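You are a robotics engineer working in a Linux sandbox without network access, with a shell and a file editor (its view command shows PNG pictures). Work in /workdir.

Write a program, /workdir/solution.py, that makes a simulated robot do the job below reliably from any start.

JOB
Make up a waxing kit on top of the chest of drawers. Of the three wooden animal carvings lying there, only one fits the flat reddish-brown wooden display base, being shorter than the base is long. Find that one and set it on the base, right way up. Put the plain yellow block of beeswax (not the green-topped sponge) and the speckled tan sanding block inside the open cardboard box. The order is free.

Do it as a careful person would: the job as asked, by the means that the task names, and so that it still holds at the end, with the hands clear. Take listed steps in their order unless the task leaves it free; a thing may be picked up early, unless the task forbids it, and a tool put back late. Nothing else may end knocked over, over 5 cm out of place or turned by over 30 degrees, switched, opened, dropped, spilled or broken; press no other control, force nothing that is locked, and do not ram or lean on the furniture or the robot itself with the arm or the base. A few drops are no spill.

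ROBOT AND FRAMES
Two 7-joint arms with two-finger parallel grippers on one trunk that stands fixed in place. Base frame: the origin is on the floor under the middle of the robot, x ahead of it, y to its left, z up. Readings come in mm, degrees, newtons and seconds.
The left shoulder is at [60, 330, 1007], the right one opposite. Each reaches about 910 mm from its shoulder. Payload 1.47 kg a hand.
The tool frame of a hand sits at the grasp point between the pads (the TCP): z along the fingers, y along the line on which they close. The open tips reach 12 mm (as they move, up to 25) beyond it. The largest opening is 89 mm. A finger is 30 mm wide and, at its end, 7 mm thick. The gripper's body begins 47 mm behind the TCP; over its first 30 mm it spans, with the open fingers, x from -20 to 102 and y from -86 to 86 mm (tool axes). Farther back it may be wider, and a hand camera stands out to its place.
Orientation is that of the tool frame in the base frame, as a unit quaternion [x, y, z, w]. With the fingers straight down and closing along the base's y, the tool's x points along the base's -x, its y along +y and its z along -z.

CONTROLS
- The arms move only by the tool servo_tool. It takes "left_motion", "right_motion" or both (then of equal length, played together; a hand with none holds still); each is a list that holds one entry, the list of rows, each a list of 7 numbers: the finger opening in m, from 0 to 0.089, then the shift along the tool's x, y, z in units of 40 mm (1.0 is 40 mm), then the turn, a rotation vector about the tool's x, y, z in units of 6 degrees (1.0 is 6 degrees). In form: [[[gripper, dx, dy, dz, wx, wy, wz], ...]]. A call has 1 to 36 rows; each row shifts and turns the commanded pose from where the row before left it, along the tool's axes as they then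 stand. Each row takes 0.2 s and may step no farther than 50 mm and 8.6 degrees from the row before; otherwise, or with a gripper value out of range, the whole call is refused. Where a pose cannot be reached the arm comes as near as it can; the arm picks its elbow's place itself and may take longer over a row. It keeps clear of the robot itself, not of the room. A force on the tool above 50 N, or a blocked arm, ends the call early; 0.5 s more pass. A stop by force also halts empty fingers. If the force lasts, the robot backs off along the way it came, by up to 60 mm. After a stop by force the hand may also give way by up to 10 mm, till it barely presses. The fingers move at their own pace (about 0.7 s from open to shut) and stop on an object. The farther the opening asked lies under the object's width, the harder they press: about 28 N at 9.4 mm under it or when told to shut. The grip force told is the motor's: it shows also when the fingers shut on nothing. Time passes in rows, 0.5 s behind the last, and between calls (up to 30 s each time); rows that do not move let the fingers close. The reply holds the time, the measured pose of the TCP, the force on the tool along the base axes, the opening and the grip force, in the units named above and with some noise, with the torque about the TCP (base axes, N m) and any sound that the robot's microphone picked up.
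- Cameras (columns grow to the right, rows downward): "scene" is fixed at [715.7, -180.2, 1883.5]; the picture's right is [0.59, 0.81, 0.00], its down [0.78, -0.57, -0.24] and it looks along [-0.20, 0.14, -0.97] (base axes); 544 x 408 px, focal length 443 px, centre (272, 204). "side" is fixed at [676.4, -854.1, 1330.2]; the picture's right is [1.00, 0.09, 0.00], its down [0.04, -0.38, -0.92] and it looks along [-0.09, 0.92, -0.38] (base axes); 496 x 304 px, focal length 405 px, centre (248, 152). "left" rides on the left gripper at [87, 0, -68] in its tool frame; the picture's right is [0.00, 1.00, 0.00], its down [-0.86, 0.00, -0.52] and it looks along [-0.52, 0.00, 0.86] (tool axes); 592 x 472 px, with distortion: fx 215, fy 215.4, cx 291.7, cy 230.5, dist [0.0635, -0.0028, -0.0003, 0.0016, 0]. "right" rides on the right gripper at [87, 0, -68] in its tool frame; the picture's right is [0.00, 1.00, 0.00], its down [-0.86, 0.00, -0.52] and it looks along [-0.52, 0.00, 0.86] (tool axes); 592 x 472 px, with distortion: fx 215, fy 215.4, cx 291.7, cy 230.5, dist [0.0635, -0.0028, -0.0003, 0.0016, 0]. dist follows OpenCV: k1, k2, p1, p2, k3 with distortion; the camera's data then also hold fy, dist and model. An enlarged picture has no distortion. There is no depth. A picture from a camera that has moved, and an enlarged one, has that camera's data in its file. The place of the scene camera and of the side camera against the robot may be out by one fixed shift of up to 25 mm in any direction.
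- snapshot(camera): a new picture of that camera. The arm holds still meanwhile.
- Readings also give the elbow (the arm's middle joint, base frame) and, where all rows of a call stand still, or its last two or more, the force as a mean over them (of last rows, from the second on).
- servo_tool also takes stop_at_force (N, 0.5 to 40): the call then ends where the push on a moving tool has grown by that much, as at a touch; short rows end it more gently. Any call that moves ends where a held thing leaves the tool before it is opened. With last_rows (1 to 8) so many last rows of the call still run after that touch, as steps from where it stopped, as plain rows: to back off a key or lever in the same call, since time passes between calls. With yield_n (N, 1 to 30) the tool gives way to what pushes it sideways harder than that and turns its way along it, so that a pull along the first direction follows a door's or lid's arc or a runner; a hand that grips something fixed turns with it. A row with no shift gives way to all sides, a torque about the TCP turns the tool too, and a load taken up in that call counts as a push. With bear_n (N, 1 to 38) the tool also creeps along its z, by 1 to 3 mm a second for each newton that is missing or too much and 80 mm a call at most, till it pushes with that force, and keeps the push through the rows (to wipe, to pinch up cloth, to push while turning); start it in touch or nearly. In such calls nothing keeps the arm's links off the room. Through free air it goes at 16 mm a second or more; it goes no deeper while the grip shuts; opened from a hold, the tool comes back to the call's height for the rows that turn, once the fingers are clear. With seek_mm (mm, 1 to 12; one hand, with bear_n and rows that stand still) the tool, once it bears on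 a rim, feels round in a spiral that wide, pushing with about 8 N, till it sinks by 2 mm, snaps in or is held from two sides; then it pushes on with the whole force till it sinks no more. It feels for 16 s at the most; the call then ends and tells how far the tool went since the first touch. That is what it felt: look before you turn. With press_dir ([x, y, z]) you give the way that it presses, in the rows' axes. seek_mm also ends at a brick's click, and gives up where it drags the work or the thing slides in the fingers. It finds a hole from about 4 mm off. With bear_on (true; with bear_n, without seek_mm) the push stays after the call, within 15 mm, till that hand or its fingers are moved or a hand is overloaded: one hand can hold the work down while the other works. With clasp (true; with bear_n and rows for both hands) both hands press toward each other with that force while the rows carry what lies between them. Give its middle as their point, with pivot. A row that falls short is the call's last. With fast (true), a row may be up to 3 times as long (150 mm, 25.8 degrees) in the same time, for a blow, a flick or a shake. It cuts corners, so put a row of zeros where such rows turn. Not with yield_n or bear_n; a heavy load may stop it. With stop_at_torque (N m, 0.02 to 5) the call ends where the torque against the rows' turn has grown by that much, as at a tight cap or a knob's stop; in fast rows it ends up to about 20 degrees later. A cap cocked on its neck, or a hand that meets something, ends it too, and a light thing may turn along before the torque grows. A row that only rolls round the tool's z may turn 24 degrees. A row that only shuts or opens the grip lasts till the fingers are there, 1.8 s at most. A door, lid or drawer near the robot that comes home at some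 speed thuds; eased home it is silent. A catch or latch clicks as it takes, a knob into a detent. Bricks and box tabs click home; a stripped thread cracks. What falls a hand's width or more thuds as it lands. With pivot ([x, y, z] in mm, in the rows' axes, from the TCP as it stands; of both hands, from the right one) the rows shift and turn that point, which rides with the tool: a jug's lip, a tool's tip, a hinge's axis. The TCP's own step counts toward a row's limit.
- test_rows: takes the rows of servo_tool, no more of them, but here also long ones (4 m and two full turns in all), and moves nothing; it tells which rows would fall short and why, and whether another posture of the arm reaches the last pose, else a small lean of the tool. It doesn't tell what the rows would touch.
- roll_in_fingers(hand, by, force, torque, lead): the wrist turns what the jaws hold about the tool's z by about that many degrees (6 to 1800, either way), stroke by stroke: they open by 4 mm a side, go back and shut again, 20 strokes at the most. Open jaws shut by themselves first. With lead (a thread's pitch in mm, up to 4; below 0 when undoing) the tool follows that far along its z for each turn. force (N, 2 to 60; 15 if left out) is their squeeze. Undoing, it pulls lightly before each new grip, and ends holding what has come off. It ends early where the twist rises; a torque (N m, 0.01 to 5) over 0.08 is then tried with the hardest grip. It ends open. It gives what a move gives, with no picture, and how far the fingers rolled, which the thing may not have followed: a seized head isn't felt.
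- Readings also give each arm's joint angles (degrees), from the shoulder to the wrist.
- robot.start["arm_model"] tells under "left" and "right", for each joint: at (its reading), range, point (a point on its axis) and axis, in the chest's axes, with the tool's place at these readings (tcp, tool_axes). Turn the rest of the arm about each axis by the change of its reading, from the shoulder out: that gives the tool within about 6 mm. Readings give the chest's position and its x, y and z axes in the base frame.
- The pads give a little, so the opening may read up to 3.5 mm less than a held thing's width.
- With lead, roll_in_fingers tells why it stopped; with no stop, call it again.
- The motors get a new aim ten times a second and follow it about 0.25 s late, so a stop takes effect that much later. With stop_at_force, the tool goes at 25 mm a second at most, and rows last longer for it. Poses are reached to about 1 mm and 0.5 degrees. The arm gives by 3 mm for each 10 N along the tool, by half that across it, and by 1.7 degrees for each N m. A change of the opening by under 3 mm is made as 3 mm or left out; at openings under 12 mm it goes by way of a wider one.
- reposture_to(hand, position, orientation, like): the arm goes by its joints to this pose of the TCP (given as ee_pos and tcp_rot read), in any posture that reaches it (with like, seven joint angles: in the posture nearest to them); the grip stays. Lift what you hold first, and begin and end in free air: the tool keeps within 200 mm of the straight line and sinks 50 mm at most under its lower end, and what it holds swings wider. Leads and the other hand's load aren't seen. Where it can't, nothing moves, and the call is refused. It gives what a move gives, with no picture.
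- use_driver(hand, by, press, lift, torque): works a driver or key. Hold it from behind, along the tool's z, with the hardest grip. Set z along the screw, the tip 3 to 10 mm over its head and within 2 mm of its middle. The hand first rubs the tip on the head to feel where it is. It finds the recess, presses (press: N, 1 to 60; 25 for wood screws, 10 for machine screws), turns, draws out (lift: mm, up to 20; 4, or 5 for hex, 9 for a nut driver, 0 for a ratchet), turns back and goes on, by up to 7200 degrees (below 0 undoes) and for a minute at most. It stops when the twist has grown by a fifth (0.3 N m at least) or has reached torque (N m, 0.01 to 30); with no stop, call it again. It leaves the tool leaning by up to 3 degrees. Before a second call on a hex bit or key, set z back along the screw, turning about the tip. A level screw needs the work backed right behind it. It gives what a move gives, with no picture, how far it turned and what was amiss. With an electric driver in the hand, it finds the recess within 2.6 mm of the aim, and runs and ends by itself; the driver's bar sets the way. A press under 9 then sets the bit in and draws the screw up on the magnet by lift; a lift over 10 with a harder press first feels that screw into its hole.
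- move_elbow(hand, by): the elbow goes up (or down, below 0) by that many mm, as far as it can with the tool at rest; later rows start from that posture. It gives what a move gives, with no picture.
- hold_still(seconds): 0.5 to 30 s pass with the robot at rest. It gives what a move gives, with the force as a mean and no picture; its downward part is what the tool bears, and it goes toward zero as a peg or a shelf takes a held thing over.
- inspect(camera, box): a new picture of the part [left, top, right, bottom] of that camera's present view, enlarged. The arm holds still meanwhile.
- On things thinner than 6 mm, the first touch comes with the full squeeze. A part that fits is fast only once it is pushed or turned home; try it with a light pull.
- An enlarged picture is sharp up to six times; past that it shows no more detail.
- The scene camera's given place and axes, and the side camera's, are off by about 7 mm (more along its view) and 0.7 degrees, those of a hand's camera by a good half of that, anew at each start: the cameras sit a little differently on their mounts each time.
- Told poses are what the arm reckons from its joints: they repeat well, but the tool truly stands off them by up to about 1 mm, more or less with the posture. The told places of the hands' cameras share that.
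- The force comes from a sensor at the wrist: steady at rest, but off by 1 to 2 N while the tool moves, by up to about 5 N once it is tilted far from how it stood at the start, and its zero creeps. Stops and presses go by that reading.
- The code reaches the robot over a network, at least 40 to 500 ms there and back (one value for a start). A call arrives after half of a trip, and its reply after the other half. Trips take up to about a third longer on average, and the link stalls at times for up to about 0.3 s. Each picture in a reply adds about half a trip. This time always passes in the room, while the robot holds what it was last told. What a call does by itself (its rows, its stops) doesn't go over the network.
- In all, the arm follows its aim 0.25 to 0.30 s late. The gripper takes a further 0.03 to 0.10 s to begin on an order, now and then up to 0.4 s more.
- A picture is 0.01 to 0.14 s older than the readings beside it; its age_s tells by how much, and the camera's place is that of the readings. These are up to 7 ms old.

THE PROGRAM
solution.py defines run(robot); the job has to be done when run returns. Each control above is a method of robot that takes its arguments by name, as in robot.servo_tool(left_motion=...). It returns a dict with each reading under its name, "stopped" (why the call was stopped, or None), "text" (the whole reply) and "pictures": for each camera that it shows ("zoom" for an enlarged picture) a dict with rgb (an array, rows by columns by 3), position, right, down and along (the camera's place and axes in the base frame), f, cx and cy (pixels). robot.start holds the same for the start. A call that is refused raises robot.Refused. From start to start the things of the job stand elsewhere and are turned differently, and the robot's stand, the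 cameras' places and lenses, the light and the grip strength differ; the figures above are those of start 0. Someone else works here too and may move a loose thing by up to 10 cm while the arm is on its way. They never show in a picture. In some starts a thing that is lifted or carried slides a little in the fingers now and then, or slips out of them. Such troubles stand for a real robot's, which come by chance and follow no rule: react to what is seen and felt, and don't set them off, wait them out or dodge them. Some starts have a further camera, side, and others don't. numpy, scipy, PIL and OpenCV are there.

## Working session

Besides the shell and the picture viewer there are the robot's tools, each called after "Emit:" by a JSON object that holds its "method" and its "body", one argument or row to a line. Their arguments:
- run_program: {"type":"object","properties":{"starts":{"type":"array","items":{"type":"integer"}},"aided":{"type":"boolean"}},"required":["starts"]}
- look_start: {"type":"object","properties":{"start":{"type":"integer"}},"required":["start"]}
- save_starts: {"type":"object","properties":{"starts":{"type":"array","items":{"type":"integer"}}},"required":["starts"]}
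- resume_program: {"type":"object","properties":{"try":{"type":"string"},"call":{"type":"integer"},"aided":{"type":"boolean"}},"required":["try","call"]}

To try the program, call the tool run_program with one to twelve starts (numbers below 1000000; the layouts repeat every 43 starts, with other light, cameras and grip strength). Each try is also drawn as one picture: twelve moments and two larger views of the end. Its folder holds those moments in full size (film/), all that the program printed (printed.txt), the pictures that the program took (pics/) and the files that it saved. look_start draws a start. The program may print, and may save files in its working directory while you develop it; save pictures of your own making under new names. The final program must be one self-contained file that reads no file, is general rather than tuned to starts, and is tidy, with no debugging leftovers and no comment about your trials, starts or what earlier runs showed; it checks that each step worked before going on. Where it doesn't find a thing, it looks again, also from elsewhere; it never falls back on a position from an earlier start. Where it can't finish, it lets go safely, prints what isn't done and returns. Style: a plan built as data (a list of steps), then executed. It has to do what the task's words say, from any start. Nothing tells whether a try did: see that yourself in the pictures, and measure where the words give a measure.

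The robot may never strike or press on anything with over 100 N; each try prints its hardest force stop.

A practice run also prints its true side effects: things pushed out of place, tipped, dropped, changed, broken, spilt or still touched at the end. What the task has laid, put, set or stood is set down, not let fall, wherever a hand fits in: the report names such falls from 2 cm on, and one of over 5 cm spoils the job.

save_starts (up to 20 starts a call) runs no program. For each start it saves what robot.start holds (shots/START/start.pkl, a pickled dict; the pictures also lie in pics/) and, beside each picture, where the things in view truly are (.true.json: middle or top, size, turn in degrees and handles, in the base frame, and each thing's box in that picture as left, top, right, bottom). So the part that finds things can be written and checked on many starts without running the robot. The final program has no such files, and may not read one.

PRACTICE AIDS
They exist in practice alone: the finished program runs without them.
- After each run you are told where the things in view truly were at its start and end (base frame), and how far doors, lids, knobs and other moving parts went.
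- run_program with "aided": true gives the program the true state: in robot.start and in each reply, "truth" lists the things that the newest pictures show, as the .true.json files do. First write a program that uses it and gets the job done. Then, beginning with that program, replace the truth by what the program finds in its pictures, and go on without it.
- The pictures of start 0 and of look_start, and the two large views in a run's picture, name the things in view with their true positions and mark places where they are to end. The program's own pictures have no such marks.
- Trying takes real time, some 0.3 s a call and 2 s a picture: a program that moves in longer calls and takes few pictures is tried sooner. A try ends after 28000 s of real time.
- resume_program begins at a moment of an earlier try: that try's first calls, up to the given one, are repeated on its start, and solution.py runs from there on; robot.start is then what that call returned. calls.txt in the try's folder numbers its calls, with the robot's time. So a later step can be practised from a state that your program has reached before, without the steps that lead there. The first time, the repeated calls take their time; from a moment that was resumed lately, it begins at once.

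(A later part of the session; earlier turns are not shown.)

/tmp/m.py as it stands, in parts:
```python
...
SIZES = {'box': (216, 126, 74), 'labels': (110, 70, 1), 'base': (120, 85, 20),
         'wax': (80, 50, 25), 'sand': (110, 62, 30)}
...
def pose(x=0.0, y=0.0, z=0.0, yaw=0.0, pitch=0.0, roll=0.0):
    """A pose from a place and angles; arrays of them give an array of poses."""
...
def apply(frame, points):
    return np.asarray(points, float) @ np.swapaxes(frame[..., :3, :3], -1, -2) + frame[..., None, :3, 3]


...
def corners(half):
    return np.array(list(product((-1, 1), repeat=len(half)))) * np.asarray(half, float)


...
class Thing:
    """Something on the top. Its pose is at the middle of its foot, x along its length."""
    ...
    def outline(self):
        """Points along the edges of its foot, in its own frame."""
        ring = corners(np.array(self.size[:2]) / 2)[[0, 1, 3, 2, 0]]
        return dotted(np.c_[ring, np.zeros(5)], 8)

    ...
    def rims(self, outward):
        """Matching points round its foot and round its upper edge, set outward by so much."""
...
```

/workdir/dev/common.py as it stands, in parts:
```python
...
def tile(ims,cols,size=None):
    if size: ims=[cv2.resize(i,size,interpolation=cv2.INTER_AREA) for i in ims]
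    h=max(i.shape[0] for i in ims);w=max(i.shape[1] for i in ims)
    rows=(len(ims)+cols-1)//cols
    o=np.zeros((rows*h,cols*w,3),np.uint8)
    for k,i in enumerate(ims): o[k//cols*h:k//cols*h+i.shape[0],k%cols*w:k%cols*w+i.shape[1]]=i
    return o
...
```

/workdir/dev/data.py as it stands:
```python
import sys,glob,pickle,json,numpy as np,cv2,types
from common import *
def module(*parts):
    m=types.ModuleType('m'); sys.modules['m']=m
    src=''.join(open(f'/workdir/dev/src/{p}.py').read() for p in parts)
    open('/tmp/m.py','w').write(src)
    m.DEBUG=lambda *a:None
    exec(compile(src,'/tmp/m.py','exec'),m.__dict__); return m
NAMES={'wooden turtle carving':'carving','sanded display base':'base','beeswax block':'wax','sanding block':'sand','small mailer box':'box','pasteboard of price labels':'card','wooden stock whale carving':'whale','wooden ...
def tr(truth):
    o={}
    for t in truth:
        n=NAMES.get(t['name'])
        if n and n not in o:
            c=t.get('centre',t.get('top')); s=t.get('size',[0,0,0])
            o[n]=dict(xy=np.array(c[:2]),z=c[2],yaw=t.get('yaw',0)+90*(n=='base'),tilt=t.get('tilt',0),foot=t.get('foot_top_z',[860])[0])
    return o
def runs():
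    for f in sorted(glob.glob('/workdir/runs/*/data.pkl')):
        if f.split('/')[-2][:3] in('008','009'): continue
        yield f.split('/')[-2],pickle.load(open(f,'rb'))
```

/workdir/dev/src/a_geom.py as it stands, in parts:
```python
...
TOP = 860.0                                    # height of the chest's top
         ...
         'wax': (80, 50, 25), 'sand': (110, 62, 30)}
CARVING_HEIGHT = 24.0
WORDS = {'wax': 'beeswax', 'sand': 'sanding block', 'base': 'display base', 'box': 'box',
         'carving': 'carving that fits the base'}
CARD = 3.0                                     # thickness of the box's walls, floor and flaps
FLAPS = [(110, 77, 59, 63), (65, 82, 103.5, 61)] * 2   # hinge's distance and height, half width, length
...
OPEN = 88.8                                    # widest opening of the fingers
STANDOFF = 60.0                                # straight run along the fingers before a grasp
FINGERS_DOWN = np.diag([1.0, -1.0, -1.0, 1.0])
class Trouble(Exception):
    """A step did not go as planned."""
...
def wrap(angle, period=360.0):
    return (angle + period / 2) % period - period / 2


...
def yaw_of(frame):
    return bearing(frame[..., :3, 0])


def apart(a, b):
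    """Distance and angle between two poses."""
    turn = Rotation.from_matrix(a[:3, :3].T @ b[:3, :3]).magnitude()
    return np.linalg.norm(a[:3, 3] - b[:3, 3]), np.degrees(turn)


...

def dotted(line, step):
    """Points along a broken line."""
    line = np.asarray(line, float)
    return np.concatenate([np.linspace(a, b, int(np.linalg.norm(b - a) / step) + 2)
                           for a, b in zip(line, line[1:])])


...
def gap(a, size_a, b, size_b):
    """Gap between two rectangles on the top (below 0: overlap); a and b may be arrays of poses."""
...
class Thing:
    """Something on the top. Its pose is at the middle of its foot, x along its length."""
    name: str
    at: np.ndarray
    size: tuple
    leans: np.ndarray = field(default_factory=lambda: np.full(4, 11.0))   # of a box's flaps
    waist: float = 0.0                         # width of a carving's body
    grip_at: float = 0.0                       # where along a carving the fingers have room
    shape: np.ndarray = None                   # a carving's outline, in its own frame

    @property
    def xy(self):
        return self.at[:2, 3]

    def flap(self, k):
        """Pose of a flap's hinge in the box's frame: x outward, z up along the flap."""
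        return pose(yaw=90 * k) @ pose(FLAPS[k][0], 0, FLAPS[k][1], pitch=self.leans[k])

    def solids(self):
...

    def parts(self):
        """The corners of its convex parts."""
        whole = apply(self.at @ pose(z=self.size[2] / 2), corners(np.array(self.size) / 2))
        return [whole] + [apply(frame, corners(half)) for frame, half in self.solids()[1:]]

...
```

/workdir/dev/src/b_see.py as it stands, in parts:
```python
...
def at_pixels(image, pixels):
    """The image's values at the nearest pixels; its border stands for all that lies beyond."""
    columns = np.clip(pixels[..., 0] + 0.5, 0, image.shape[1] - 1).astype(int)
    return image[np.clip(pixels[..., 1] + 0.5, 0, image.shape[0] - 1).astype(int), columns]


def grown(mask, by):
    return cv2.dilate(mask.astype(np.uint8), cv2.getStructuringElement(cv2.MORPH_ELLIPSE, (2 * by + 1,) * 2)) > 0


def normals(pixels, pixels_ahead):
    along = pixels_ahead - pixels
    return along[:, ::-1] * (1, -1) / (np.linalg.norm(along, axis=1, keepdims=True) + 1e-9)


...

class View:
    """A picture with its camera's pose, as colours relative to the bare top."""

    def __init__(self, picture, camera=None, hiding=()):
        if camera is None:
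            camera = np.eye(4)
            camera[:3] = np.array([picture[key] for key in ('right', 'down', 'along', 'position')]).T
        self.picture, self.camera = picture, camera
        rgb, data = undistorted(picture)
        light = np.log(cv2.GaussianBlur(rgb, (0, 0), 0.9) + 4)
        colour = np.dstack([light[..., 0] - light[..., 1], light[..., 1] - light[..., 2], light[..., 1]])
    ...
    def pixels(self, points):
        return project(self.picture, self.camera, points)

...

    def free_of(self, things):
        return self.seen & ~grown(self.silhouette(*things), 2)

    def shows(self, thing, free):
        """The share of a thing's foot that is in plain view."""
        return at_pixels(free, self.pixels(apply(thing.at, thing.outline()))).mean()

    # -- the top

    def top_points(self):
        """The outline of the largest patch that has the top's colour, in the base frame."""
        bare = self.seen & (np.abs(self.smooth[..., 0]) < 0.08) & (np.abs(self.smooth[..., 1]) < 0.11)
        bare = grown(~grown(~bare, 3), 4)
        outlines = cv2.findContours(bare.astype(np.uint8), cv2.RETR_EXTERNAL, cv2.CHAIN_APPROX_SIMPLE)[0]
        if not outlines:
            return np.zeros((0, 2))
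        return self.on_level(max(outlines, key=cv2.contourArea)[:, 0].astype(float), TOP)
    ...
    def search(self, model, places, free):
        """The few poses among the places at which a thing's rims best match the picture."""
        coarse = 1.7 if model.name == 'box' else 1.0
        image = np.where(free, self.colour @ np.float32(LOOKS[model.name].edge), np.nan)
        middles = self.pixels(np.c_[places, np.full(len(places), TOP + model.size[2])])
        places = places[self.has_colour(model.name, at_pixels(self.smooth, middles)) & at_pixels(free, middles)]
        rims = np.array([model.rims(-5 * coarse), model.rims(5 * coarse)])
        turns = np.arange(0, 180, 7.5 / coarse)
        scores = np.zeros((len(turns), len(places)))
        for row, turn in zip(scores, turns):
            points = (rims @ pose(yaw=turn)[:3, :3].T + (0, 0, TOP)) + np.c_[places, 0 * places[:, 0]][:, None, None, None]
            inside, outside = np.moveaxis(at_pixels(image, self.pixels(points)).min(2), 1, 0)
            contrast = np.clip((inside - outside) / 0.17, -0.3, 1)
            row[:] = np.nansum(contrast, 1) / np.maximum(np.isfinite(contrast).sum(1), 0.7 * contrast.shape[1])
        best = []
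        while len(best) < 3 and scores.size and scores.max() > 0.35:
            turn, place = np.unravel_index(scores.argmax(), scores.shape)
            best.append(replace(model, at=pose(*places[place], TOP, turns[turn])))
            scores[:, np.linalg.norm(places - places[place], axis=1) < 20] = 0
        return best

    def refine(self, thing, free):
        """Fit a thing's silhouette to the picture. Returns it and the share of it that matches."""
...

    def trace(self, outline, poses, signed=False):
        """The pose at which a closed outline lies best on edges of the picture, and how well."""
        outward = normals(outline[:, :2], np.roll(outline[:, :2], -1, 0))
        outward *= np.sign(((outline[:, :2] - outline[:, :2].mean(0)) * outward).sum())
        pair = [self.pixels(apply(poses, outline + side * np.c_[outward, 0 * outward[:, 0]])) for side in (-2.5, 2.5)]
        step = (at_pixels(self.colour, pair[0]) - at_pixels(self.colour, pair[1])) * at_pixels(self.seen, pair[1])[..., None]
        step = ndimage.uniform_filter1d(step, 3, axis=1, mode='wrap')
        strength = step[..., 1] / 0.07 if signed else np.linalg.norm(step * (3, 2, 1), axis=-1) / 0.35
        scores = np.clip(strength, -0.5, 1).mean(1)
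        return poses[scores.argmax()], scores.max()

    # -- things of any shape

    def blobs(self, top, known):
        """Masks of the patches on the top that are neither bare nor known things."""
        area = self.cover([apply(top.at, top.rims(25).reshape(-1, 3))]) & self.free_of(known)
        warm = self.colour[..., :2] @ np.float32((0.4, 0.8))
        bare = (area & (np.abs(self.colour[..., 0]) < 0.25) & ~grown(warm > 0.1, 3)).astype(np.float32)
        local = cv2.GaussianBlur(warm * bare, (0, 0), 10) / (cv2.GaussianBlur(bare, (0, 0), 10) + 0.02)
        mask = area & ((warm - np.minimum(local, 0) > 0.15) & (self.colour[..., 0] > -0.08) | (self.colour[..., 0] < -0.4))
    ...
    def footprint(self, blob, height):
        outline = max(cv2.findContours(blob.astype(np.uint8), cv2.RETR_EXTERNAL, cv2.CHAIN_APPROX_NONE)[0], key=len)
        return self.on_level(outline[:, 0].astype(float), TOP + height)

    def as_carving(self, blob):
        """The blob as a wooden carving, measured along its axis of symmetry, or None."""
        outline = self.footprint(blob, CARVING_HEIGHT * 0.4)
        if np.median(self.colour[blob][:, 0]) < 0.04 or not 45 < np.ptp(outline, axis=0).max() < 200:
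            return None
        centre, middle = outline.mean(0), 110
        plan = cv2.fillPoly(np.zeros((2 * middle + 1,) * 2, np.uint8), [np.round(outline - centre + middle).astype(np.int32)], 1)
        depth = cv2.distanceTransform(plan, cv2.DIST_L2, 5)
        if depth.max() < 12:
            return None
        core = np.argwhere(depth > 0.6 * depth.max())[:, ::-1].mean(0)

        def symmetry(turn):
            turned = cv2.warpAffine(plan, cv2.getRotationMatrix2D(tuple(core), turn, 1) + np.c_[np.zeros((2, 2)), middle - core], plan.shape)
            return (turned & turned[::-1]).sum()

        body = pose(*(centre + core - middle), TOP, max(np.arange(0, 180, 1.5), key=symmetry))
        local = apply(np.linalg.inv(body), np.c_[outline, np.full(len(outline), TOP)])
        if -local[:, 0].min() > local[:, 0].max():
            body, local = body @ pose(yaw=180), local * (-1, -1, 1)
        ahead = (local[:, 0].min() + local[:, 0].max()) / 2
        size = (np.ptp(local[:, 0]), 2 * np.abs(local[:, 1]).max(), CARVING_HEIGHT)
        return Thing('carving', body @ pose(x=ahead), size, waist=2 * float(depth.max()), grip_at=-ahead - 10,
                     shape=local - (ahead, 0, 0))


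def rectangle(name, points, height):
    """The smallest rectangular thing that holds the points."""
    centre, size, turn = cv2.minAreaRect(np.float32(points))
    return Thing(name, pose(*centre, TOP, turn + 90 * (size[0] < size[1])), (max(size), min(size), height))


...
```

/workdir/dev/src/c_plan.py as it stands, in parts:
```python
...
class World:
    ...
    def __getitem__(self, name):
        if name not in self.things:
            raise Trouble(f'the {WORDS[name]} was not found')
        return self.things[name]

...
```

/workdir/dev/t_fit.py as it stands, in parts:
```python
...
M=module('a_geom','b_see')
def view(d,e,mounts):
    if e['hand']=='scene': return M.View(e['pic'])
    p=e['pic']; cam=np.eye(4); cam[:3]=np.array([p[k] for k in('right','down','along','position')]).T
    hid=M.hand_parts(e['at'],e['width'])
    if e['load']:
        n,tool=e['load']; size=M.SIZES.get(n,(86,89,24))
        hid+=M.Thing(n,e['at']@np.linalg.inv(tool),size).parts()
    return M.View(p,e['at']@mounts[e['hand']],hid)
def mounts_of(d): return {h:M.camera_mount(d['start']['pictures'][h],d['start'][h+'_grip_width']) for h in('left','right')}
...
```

View /workdir/view/g.png

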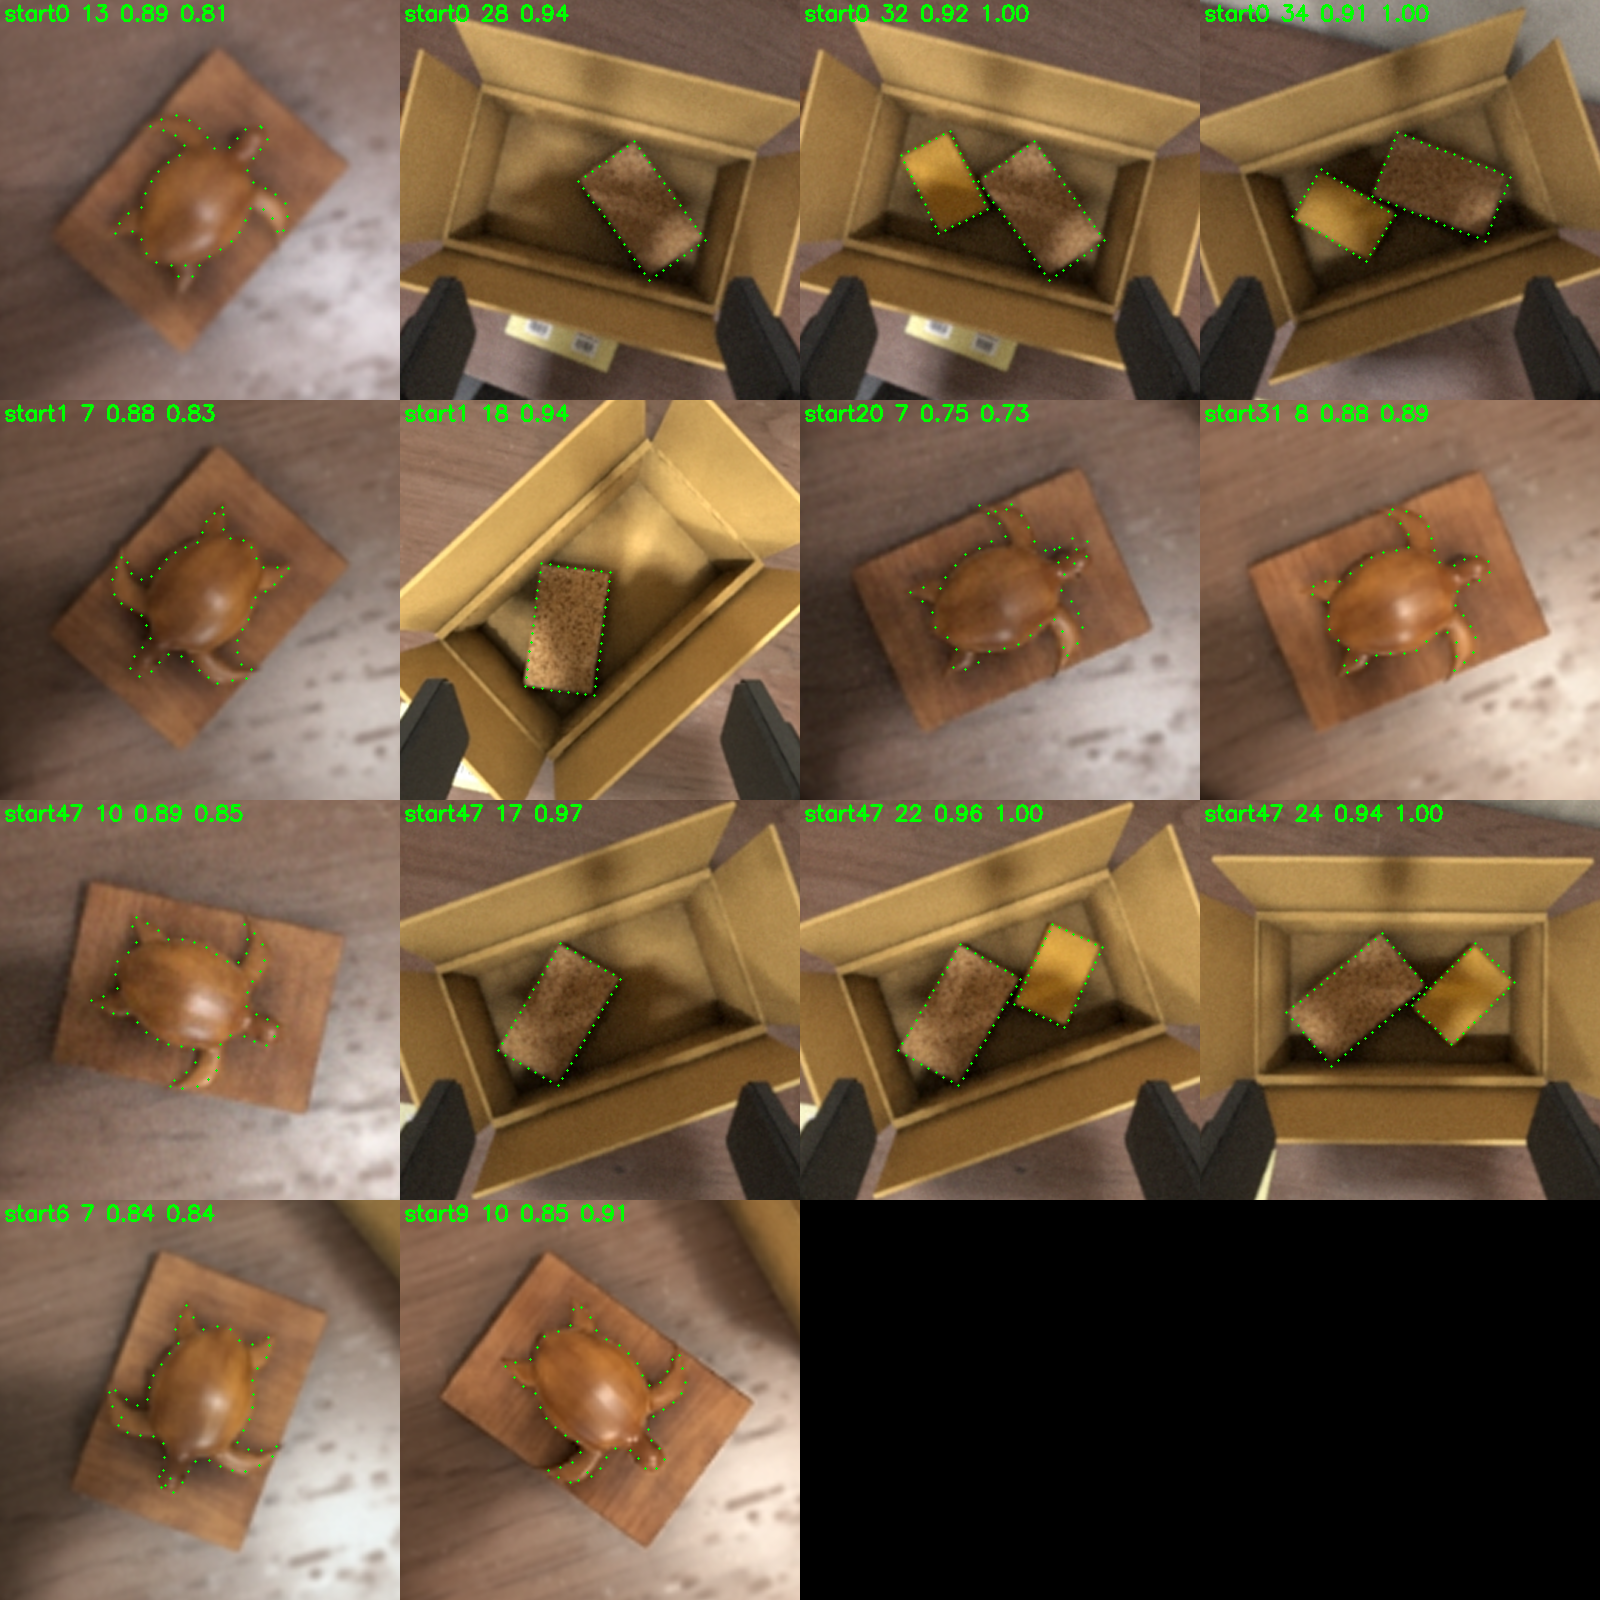

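```bash
cd /workdir/dev; python - <<'E'
s=open('src/b_see.py').read()
a=s.index("    def trace"); b=s.index("    # -- things of any shape")
s=s[:a]+'''    def trace(self, outline, poses, mix):
        """The pose at which a mix of colours falls off best all round an outline, and how well."""
        outward = np.c_[normals(outline[:, :2], np.roll(outline[:, :2], -1, 0)), np.zeros(len(outline))]
        outward *= np.sign(((outline - outline.mean(0)) * outward).sum())
        image = np.where(self.seen, self.colour @ np.float32(mix), np.nan)
        inside, outside = (at_pixels(image, self.pixels(apply(poses, outline + by * outward))) for by in (-2.5, 2.5))
        fall = ndimage.uniform_filter1d(np.nan_to_num(inside - outside), 3, axis=1, mode='wrap')
        scores = np.clip(fall, -0.5, 1).mean(1)
        return poses[scores.argmax()], scores.max()

'''+s[b:]
open('src/b_see.py','w').write(s)
E
cat > t_trace2.py <<'E'
from t_fit import *
R=collections.defaultdict(list)
for r,d in runs():
    mounts=mounts_of(d)
    for i,e in enumerate(d['data']):
        if e['hand']=='scene' or e['load']: continue
        t=tr(e['truth'])
        if e['name']=='box' and e['at'][2,3]>1060:
            v=view(d,e,mounts); box=M.pose(*t['box']['xy'],863,t['box']['yaw'])
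            for n,s in(('sand',1),('wax',-1)):
                th=M.Thing(n,M.pose(),M.SIZES[n]); x,y,a=(q.ravel() for q in np.meshgrid(np.arange(-81,82,3),np.arange(-36,37,3),np.arange(0,180,5)))
                P=M.pose(x,y,0,a); ok=(abs(M.apply(P,np.c_[M.corners(np.array(th.size[:2])/2),np.zeros(4)])[...,:2])<(109,64)).all((1,2))
                o=th.rims(0)[1]; inb=n in t and np.linalg.norm(t[n]['xy']-t['box']['xy'])<80
                for mix in ((14,-6.3,0),(20,-9,0),(14,-6.3,1),(20,-9,1),(20,-9,2)) if n=='sand' else ((-14,6.3,0),(-20,9,0),(-7,6,0),(-7,6,1),(0,4,1)):
                    at,sc=v.trace(o,box@P[ok],mix); R[n,mix,inb].append((sc,np.linalg.norm(at[:2,3]-t[n]['xy']) if inb else 0))
for k in sorted(R): a=np.array(R[k]); print(k,a.min(0).round(2),a.max(0).round(2))
E
python t_trace2.py
```

```text
('sand', (14, -6.3, 0), np.False_) [0.17 0.  ] [0.32 0.  ]
('sand', (14, -6.3, 0), np.True_) [0.66 0.89] [0.83 2.85]
('sand', (14, -6.3, 1), np.False_) [0.24 0.  ] [0.43 0.  ]
('sand', (14, -6.3, 1), np.True_) [0.9  0.81] [0.97 2.85]
('sand', (20, -9, 0), np.False_) [0.24 0.  ] [0.4 0. ]
('sand', (20, -9, 0), np.True_) [0.8  0.89] [0.91 2.85]
('sand', (20, -9, 1), np.False_) [0.28 0.  ] [0.51 0.  ]
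('sand', (20, -9, 1), np.True_) [0.92 0.81] [0.99 2.85]
('sand', (20, -9, 2), np.False_) [0.37 0.  ] [0.64 0.  ]
('sand', (20, -9, 2), np.True_) [0.99 0.81] [1.   2.85]
('wax', (-20, 9, 0), np.False_) [0.26 0.  ] [0.59 0.  ]
('wax', (-20, 9, 0), np.True_) [0.83 1.24] [0.98 4.88]
('wax', (-14, 6.3, 0), np.False_) [0.18 0.  ] [0.46 0.  ]
('wax', (-14, 6.3, 0), np.True_) [0.73 1.24] [0.89 4.88]
('wax', (-7, 6, 0), np.False_) [0.18 0.  ] [0.47 0.  ]
('wax', (-7, 6, 0), np.True_) [0.69 3.02] [0.91 6.11]
('wax', (-7, 6, 1), np.False_) [0.15 0.  ] [0.35 0.  ]
('wax', (-7, 6, 1), np.True_) [0.88 0.84] [0.99 3.82]
('wax', (0, 4, 1), np.False_) [0.14 0.  ] [0.29 0.  ]
('wax', (0, 4, 1), np.True_) [0.79 0.84] [0.96 3.82]
```

```bash
cd /workdir/dev; python - <<'E'
s=open('src/a_geom.py').read()
s=s.replace('''    shape: np.ndarray = None                   # a carving's outline, in its own frame
''','''    shape: np.ndarray = None                   # a carving's outline, in its own frame
    doubt: float = np.inf                      # how far off its pose may be
''')
s=s.replace('''    def flap(self, k):''','''    def holds(self, other, inset=0.0):
        """Whether the middle of another thing lies over this one, at least inset from its edges."""
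        return gap(self.at, self.size, other.at, (0, 0)) < -inset

    def flap(self, k):''')
s=s.replace('''def dotted(line, step):''','''def grid(*axes):
    """All combinations of the values on the axes, as one flat array for each axis."""
    return [axis.ravel() for axis in np.meshgrid(*axes, indexing='ij')]


def spaced(reach, step):
    return np.arange(-(reach // step), reach // step + 1) * step


def dotted(line, step):''')
s=s.replace('''    def parts(self):''','''    def foot(self, at):
        """The corners of its foot at these poses."""
        return apply(at, np.c_[corners(np.array(self.size[:2]) / 2), np.zeros(4)])

    def parts(self):''')
s=s.replace("STANDOFF = 60.0 ","FREE_HEIGHT = TOP + 225                        # a hand this high is clear of everything on the top\nSTANDOFF = 60.0 ")
open('src/a_geom.py','w').write(s)

s=open('src/b_see.py').read()
s=s.replace('''    # -- the top
''','''    def doubt(self, thing):
        """How far off a fit may be, which grows with the distance and with the slant of the view."""
        ray = self.camera[:3, 3] - thing.at[:3, 3] - (0, 0, 20)
        return np.linalg.norm(ray) ** 3 / ray[2] ** 2 / 150

    # -- the top
''')
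s=s.replace('''        best = []
        while len(best) < 3''','''        best = []
        while len(best) < 3''')
s=s.replace('''    def as_carving(self, blob):''','''    def as_obstacle(self, blob):
        """The blob as something to keep clear of, or None if it is a mere sliver."""
        outline = self.footprint(blob, 15)
        thing = rectangle('obstacle', outline, OBSTACLE_HEIGHT)
        if cv2.contourArea(np.float32(outline)) < 14 * thing.size[0]:
            return None
        return replace(thing, size=tuple(np.add(thing.size, (10, 10, 0))))

    def as_carving(self, blob):''')
s=s.replace("shape=local - (ahead, 0, 0))","shape=(local - (ahead, 0, -0.4 * CARVING_HEIGHT))[::max(1, len(local) // 50)])")
s=s.replace('''

class View:''','''
AGAINST_CARD = {'sand': (14, -6.3, 1), 'wax': (-7, 6, 1)}   # mixes that are higher by 1 on a block in the box
AGAINST_WOOD = (0, 14, 0)                      # and on a carving


class View:''').replace("2))}\n\nAGAINST","2))}\nAGAINST")
open('src/b_see.py','w').write(s)
s=open('src/a_geom.py').read()
s=s.replace("CARVING_HEIGHT = 24.0\n","CARVING_HEIGHT = 24.0\nOBSTACLE_HEIGHT = 65.0\nBLOCKS = ('sand', 'wax')\n")
open('src/a_geom.py','w').write(s)
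E
cat > src/b_world.py <<'E'


# ---------------------------------------------------------------- what lies where

class World:
    """The top and the things on it, as last seen."""

    def __init__(self, top=None, things=()):
        self.top, self.things = top, dict(things)

    def __getitem__(self, name):
        if name not in self.things:
            raise Trouble(f'the {WORDS[name]} was not found')
        return self.things[name]

    def present(self, *names):
        return [self.things[name] for name in names if name in self.things]

    def others(self, *names):
        return [thing for name, thing in self.things.items() if name not in names]

    def overhang(self, thing, at):
        """How far a thing at these poses sticks out over each of the top's four edges."""
        points = apply(np.linalg.inv(self.top.at), thing.foot(at))[..., :2]
        return (np.concatenate([points, -points], -1) - np.tile(self.top.size[:2], 2) / 2).max(-2)

    def carries(self, name, other, inset=0.0):
        pair = self.present(name, other)
        return len(pair) == 2 and pair[0].holds(pair[1], inset)

    def in_box(self, name):
        return name in BLOCKS and self.carries('box', name)

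    def mounted(self):
        return self.carries('base', 'carving', inset=26)

    def loose_blocks(self):
        return [block.name for block in self.present(*BLOCKS) if not self.in_box(block.name)]

    def note(self, thing):
        """Keep a thing's new pose, resting on what is under it; what it carries goes along."""
        riders = {'box': BLOCKS, 'base': ('carving',)}.get(thing.name, ())
        for rider in self.present(*riders):
            if self.carries(thing.name, rider.name):
                self.things[rider.name] = replace(rider, at=thing.at @ np.linalg.inv(self[thing.name].at) @ rider.at)
        self.things[thing.name] = thing
        height = CARD * self.in_box(thing.name) + SIZES['base'][2] * (thing.name == 'carving' and self.carries('base', 'carving'))
        self.things[thing.name] = replace(thing, at=pose(*thing.xy, TOP + height, yaw_of(thing.at)))

    def taken(self, thing):
        """Whether another thing is known to stand at this thing's place."""
        for other in self.others(thing.name):
            if 'labels' in (thing.name, other.name):
                if np.linalg.norm(thing.xy - other.xy) < 25:
                    return True
            elif (other.holds(thing) or thing.holds(other)) and thing.name != 'box' and {thing.name, other.name} != {'base', 'carving'}:
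                return True
        return False

    # -- learning from pictures

    def take_in(self, views, sought=(), held=None):
        """Bring the things up to date with some views. Returns the names of those that were seen."""
        seen = set()
        rounds = [(('box',), self.fits_on_top), (BLOCKS, self.fits_in_box),
                  (('labels', 'base', *BLOCKS), self.fits_on_top), (('carving',), self.fits_of_carving)]
        for names, fits_of in rounds:
            fits = [(replace(thing, doubt=view.doubt(thing)), score) for view in views
                    for name in names if name != held and name not in seen
                    for thing, score in fits_of(view, name, name in sought)]
            for thing, _ in sorted(fits, key=lambda fit: fit[0].doubt / 60 - fit[1]):
                if thing.name not in seen and (fits_of == self.fits_in_box or not self.taken(thing)):
                    seen.add(thing.name)
                    self.update(thing, thing.name in sought)
        return seen

    def update(self, thing, sought):
        """Go by a new fit, unless an earlier and better one agrees with it."""
        for known in self.present(thing.name):
            if thing.name != 'carving' and abs(wrap(yaw_of(thing.at) - yaw_of(known.at))) > 90:
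                thing = replace(thing, at=thing.at @ pose(yaw=180), leans=np.roll(thing.leans, 2))
            if not sought and thing.doubt > known.doubt and not moved(known, thing):
                return
        self.note(thing)

    def fits_on_top(self, view, name, sought):
        """Fits of a thing of known shape, where it was and, if need be, anywhere else in view."""
        free = view.free_of([] if name == 'box' else self.present('box'))
        fits, known = [], self.things.get(name)
        if known:
            if not sought and (view.doubt(known) > 7 or view.shows(known, free) < 0.7):
                return []
            fits = [fit for fit in [view.refine(known, free)] if fit[1] > (0.5 if sought else 0.7)]
            if not sought and (fits or name not in BLOCKS):
                return fits
        places = apply(self.top.at, np.c_[tuple(grid(*(spaced(side / 2, 5) for side in self.top.size[:2]), [0]))])[:, :2]
        places = places[np.linalg.norm(places - view.camera[:2, 3], axis=1) < 1.3 * (view.camera[2, 3] - TOP)]
        length, width, height = SIZES[name]
        stances = [(SIZES[name], 0.7)] + [((length, height, width), 0.85), ((width, height, length), 0.85)] * (name in BLOCKS)
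        for size, least in stances:
            found = [view.refine(guess, free) for guess in view.search(Thing(name, pose(), size), places, free)]
            fits += [fit for fit in found if fit[1] > least]
            if fits or not sought:
                break
        return fits

    def fits_in_box(self, view, name, sought):
        """The fit of a block on the box's floor or on the other block, if the camera looks in."""
        if 'box' not in self.things or view.doubt(self['box']) > 3.5:
            return []
        box, block = self['box'], Thing(name, pose(), SIZES[name])
        along, across, turn = grid(spaced(81, 3), spaced(36, 3), np.arange(0, 180, 5))
        poses = pose(along, across, CARD, turn)
        poses = poses[(np.abs(block.foot(poses)[..., :2]) < np.array(box.size[:2]) / 2 + 1).all((1, 2))]
        for height in (0, 27) if sought else (0,):
            at, score = view.trace(block.rims(0)[1], box.at @ pose(z=height) @ poses, AGAINST_CARD[name])
            if score > (0.6 if sought else 0.75):
                return [(replace(block, at=at), score)]
        return []

    def fits_of_carving(self, view, name, sought):
        """Carvings that are clearly shorter than the base; failing that, the known one's outline."""
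        known = self.things.get(name)
        if known and not sought:
            return []
        fits = []
        for blob in view.blobs(self.top, self.present('box', 'base', *BLOCKS)):
            carving = view.as_carving(blob)
            if carving and max(carving.size[:2]) < SIZES['base'][0] - 15 and self.top.holds(carving):
                if not known and view.seen[grown(blob, 2)].all():
                    fits.append((carving, 1 - carving.size[0] / SIZES['base'][0]))
                if known and np.abs(np.subtract((*carving.size, carving.waist), (*known.size, known.waist))).max() < 16:
                    fits.append((carving, 1.0))
        if fits or not known:
            return fits
        at = known.at
        for reach, step, swing, turn in ((108, 6, 180, 12), (6, 1.5, 12, 2)):
            x, y, yaw = grid(spaced(reach, step), spaced(reach, step), spaced(swing, turn))
            at, score = view.trace(known.shape, at @ pose(x, y, 0, yaw), AGAINST_WOOD)
        return [(replace(known, at=at), score)] * bool(score > 0.65)

    def map_obstacles(self, views):
        """Take whatever else stands on the top as obstacles, each from the view that shows it best."""
        self.things = {name: thing for name, thing in self.things.items() if thing.name != 'obstacle'}
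        found = []
        for view in views:
            for blob in view.blobs(self.top, self.others('labels')):
                thing = view.as_obstacle(blob)
                if thing and self.top.holds(thing, inset=10):
                    found.append(replace(thing, doubt=view.doubt(thing) * (1 if view.seen[grown(blob, 2)].all() else 3)))
        for count, thing in enumerate(sorted(found, key=lambda thing: thing.doubt)):
            if not any(other.holds(thing, inset=-8) or thing.holds(other) for other in self.others()):
                self.things[count] = thing


def moved(before, after):
    """Whether two sightings of a thing differ by more than they may be off."""
    distance, angle = apart(before.at, after.at)
    return max(distance, angle) > 6 + min(before.doubt + after.doubt, 12)
E
python - <<'E'
import sys; sys.path.insert(0,'/workdir/dev')
from data import *
for r,d in runs():
    t=tr(d['data'][2]['truth']); t.update(tr(d['data'][1]['truth'])); c=t['card']['xy']
    print(r,c,{n:(t[n]['xy']-c,t[n]['yaw']) for n in('whale','shark','sponge','dolphin') if n in t})
E
```

```text
010_start0 [588. -87.] {'whale': (array([ 42., 390.]), 0.0), 'shark': (array([275., 370.]), 0.0), 'sponge': (array([160., 510.]), 0)}
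011_start1 [588. -73.] {'whale': (array([ 42., 390.]), 0.0), 'shark': (array([275., 370.]), 0.0), 'sponge': (array([160., 510.]), 0)}
011_start20 [588. -93.] {'whale': (array([ 42., 390.]), 0.0), 'shark': (array([275., 370.]), 0.0), 'sponge': (array([160., 510.]), 0)}
011_start31 [ 588. -193.] {'whale': (array([ 42., 390.]), 0.0), 'shark': (array([275., 370.]), 0.0), 'sponge': (array([160., 510.]), 0)}
011_start47 [588. -39.] {'whale': (array([ 42., 390.]), 0.0), 'shark': (array([275., 370.]), 0.0), 'sponge': (array([160., 510.]), 0)}
011_start6 [ 638. -100.] {'whale': (array([ 42., 390.]), 0.0), 'sponge': (array([160., 510.]), 0)}
011_start9 [ 638. -123.] {'whale': (array([ 42., 390.]), 0.0), 'sponge': (array([160., 510.]), 0)}
```

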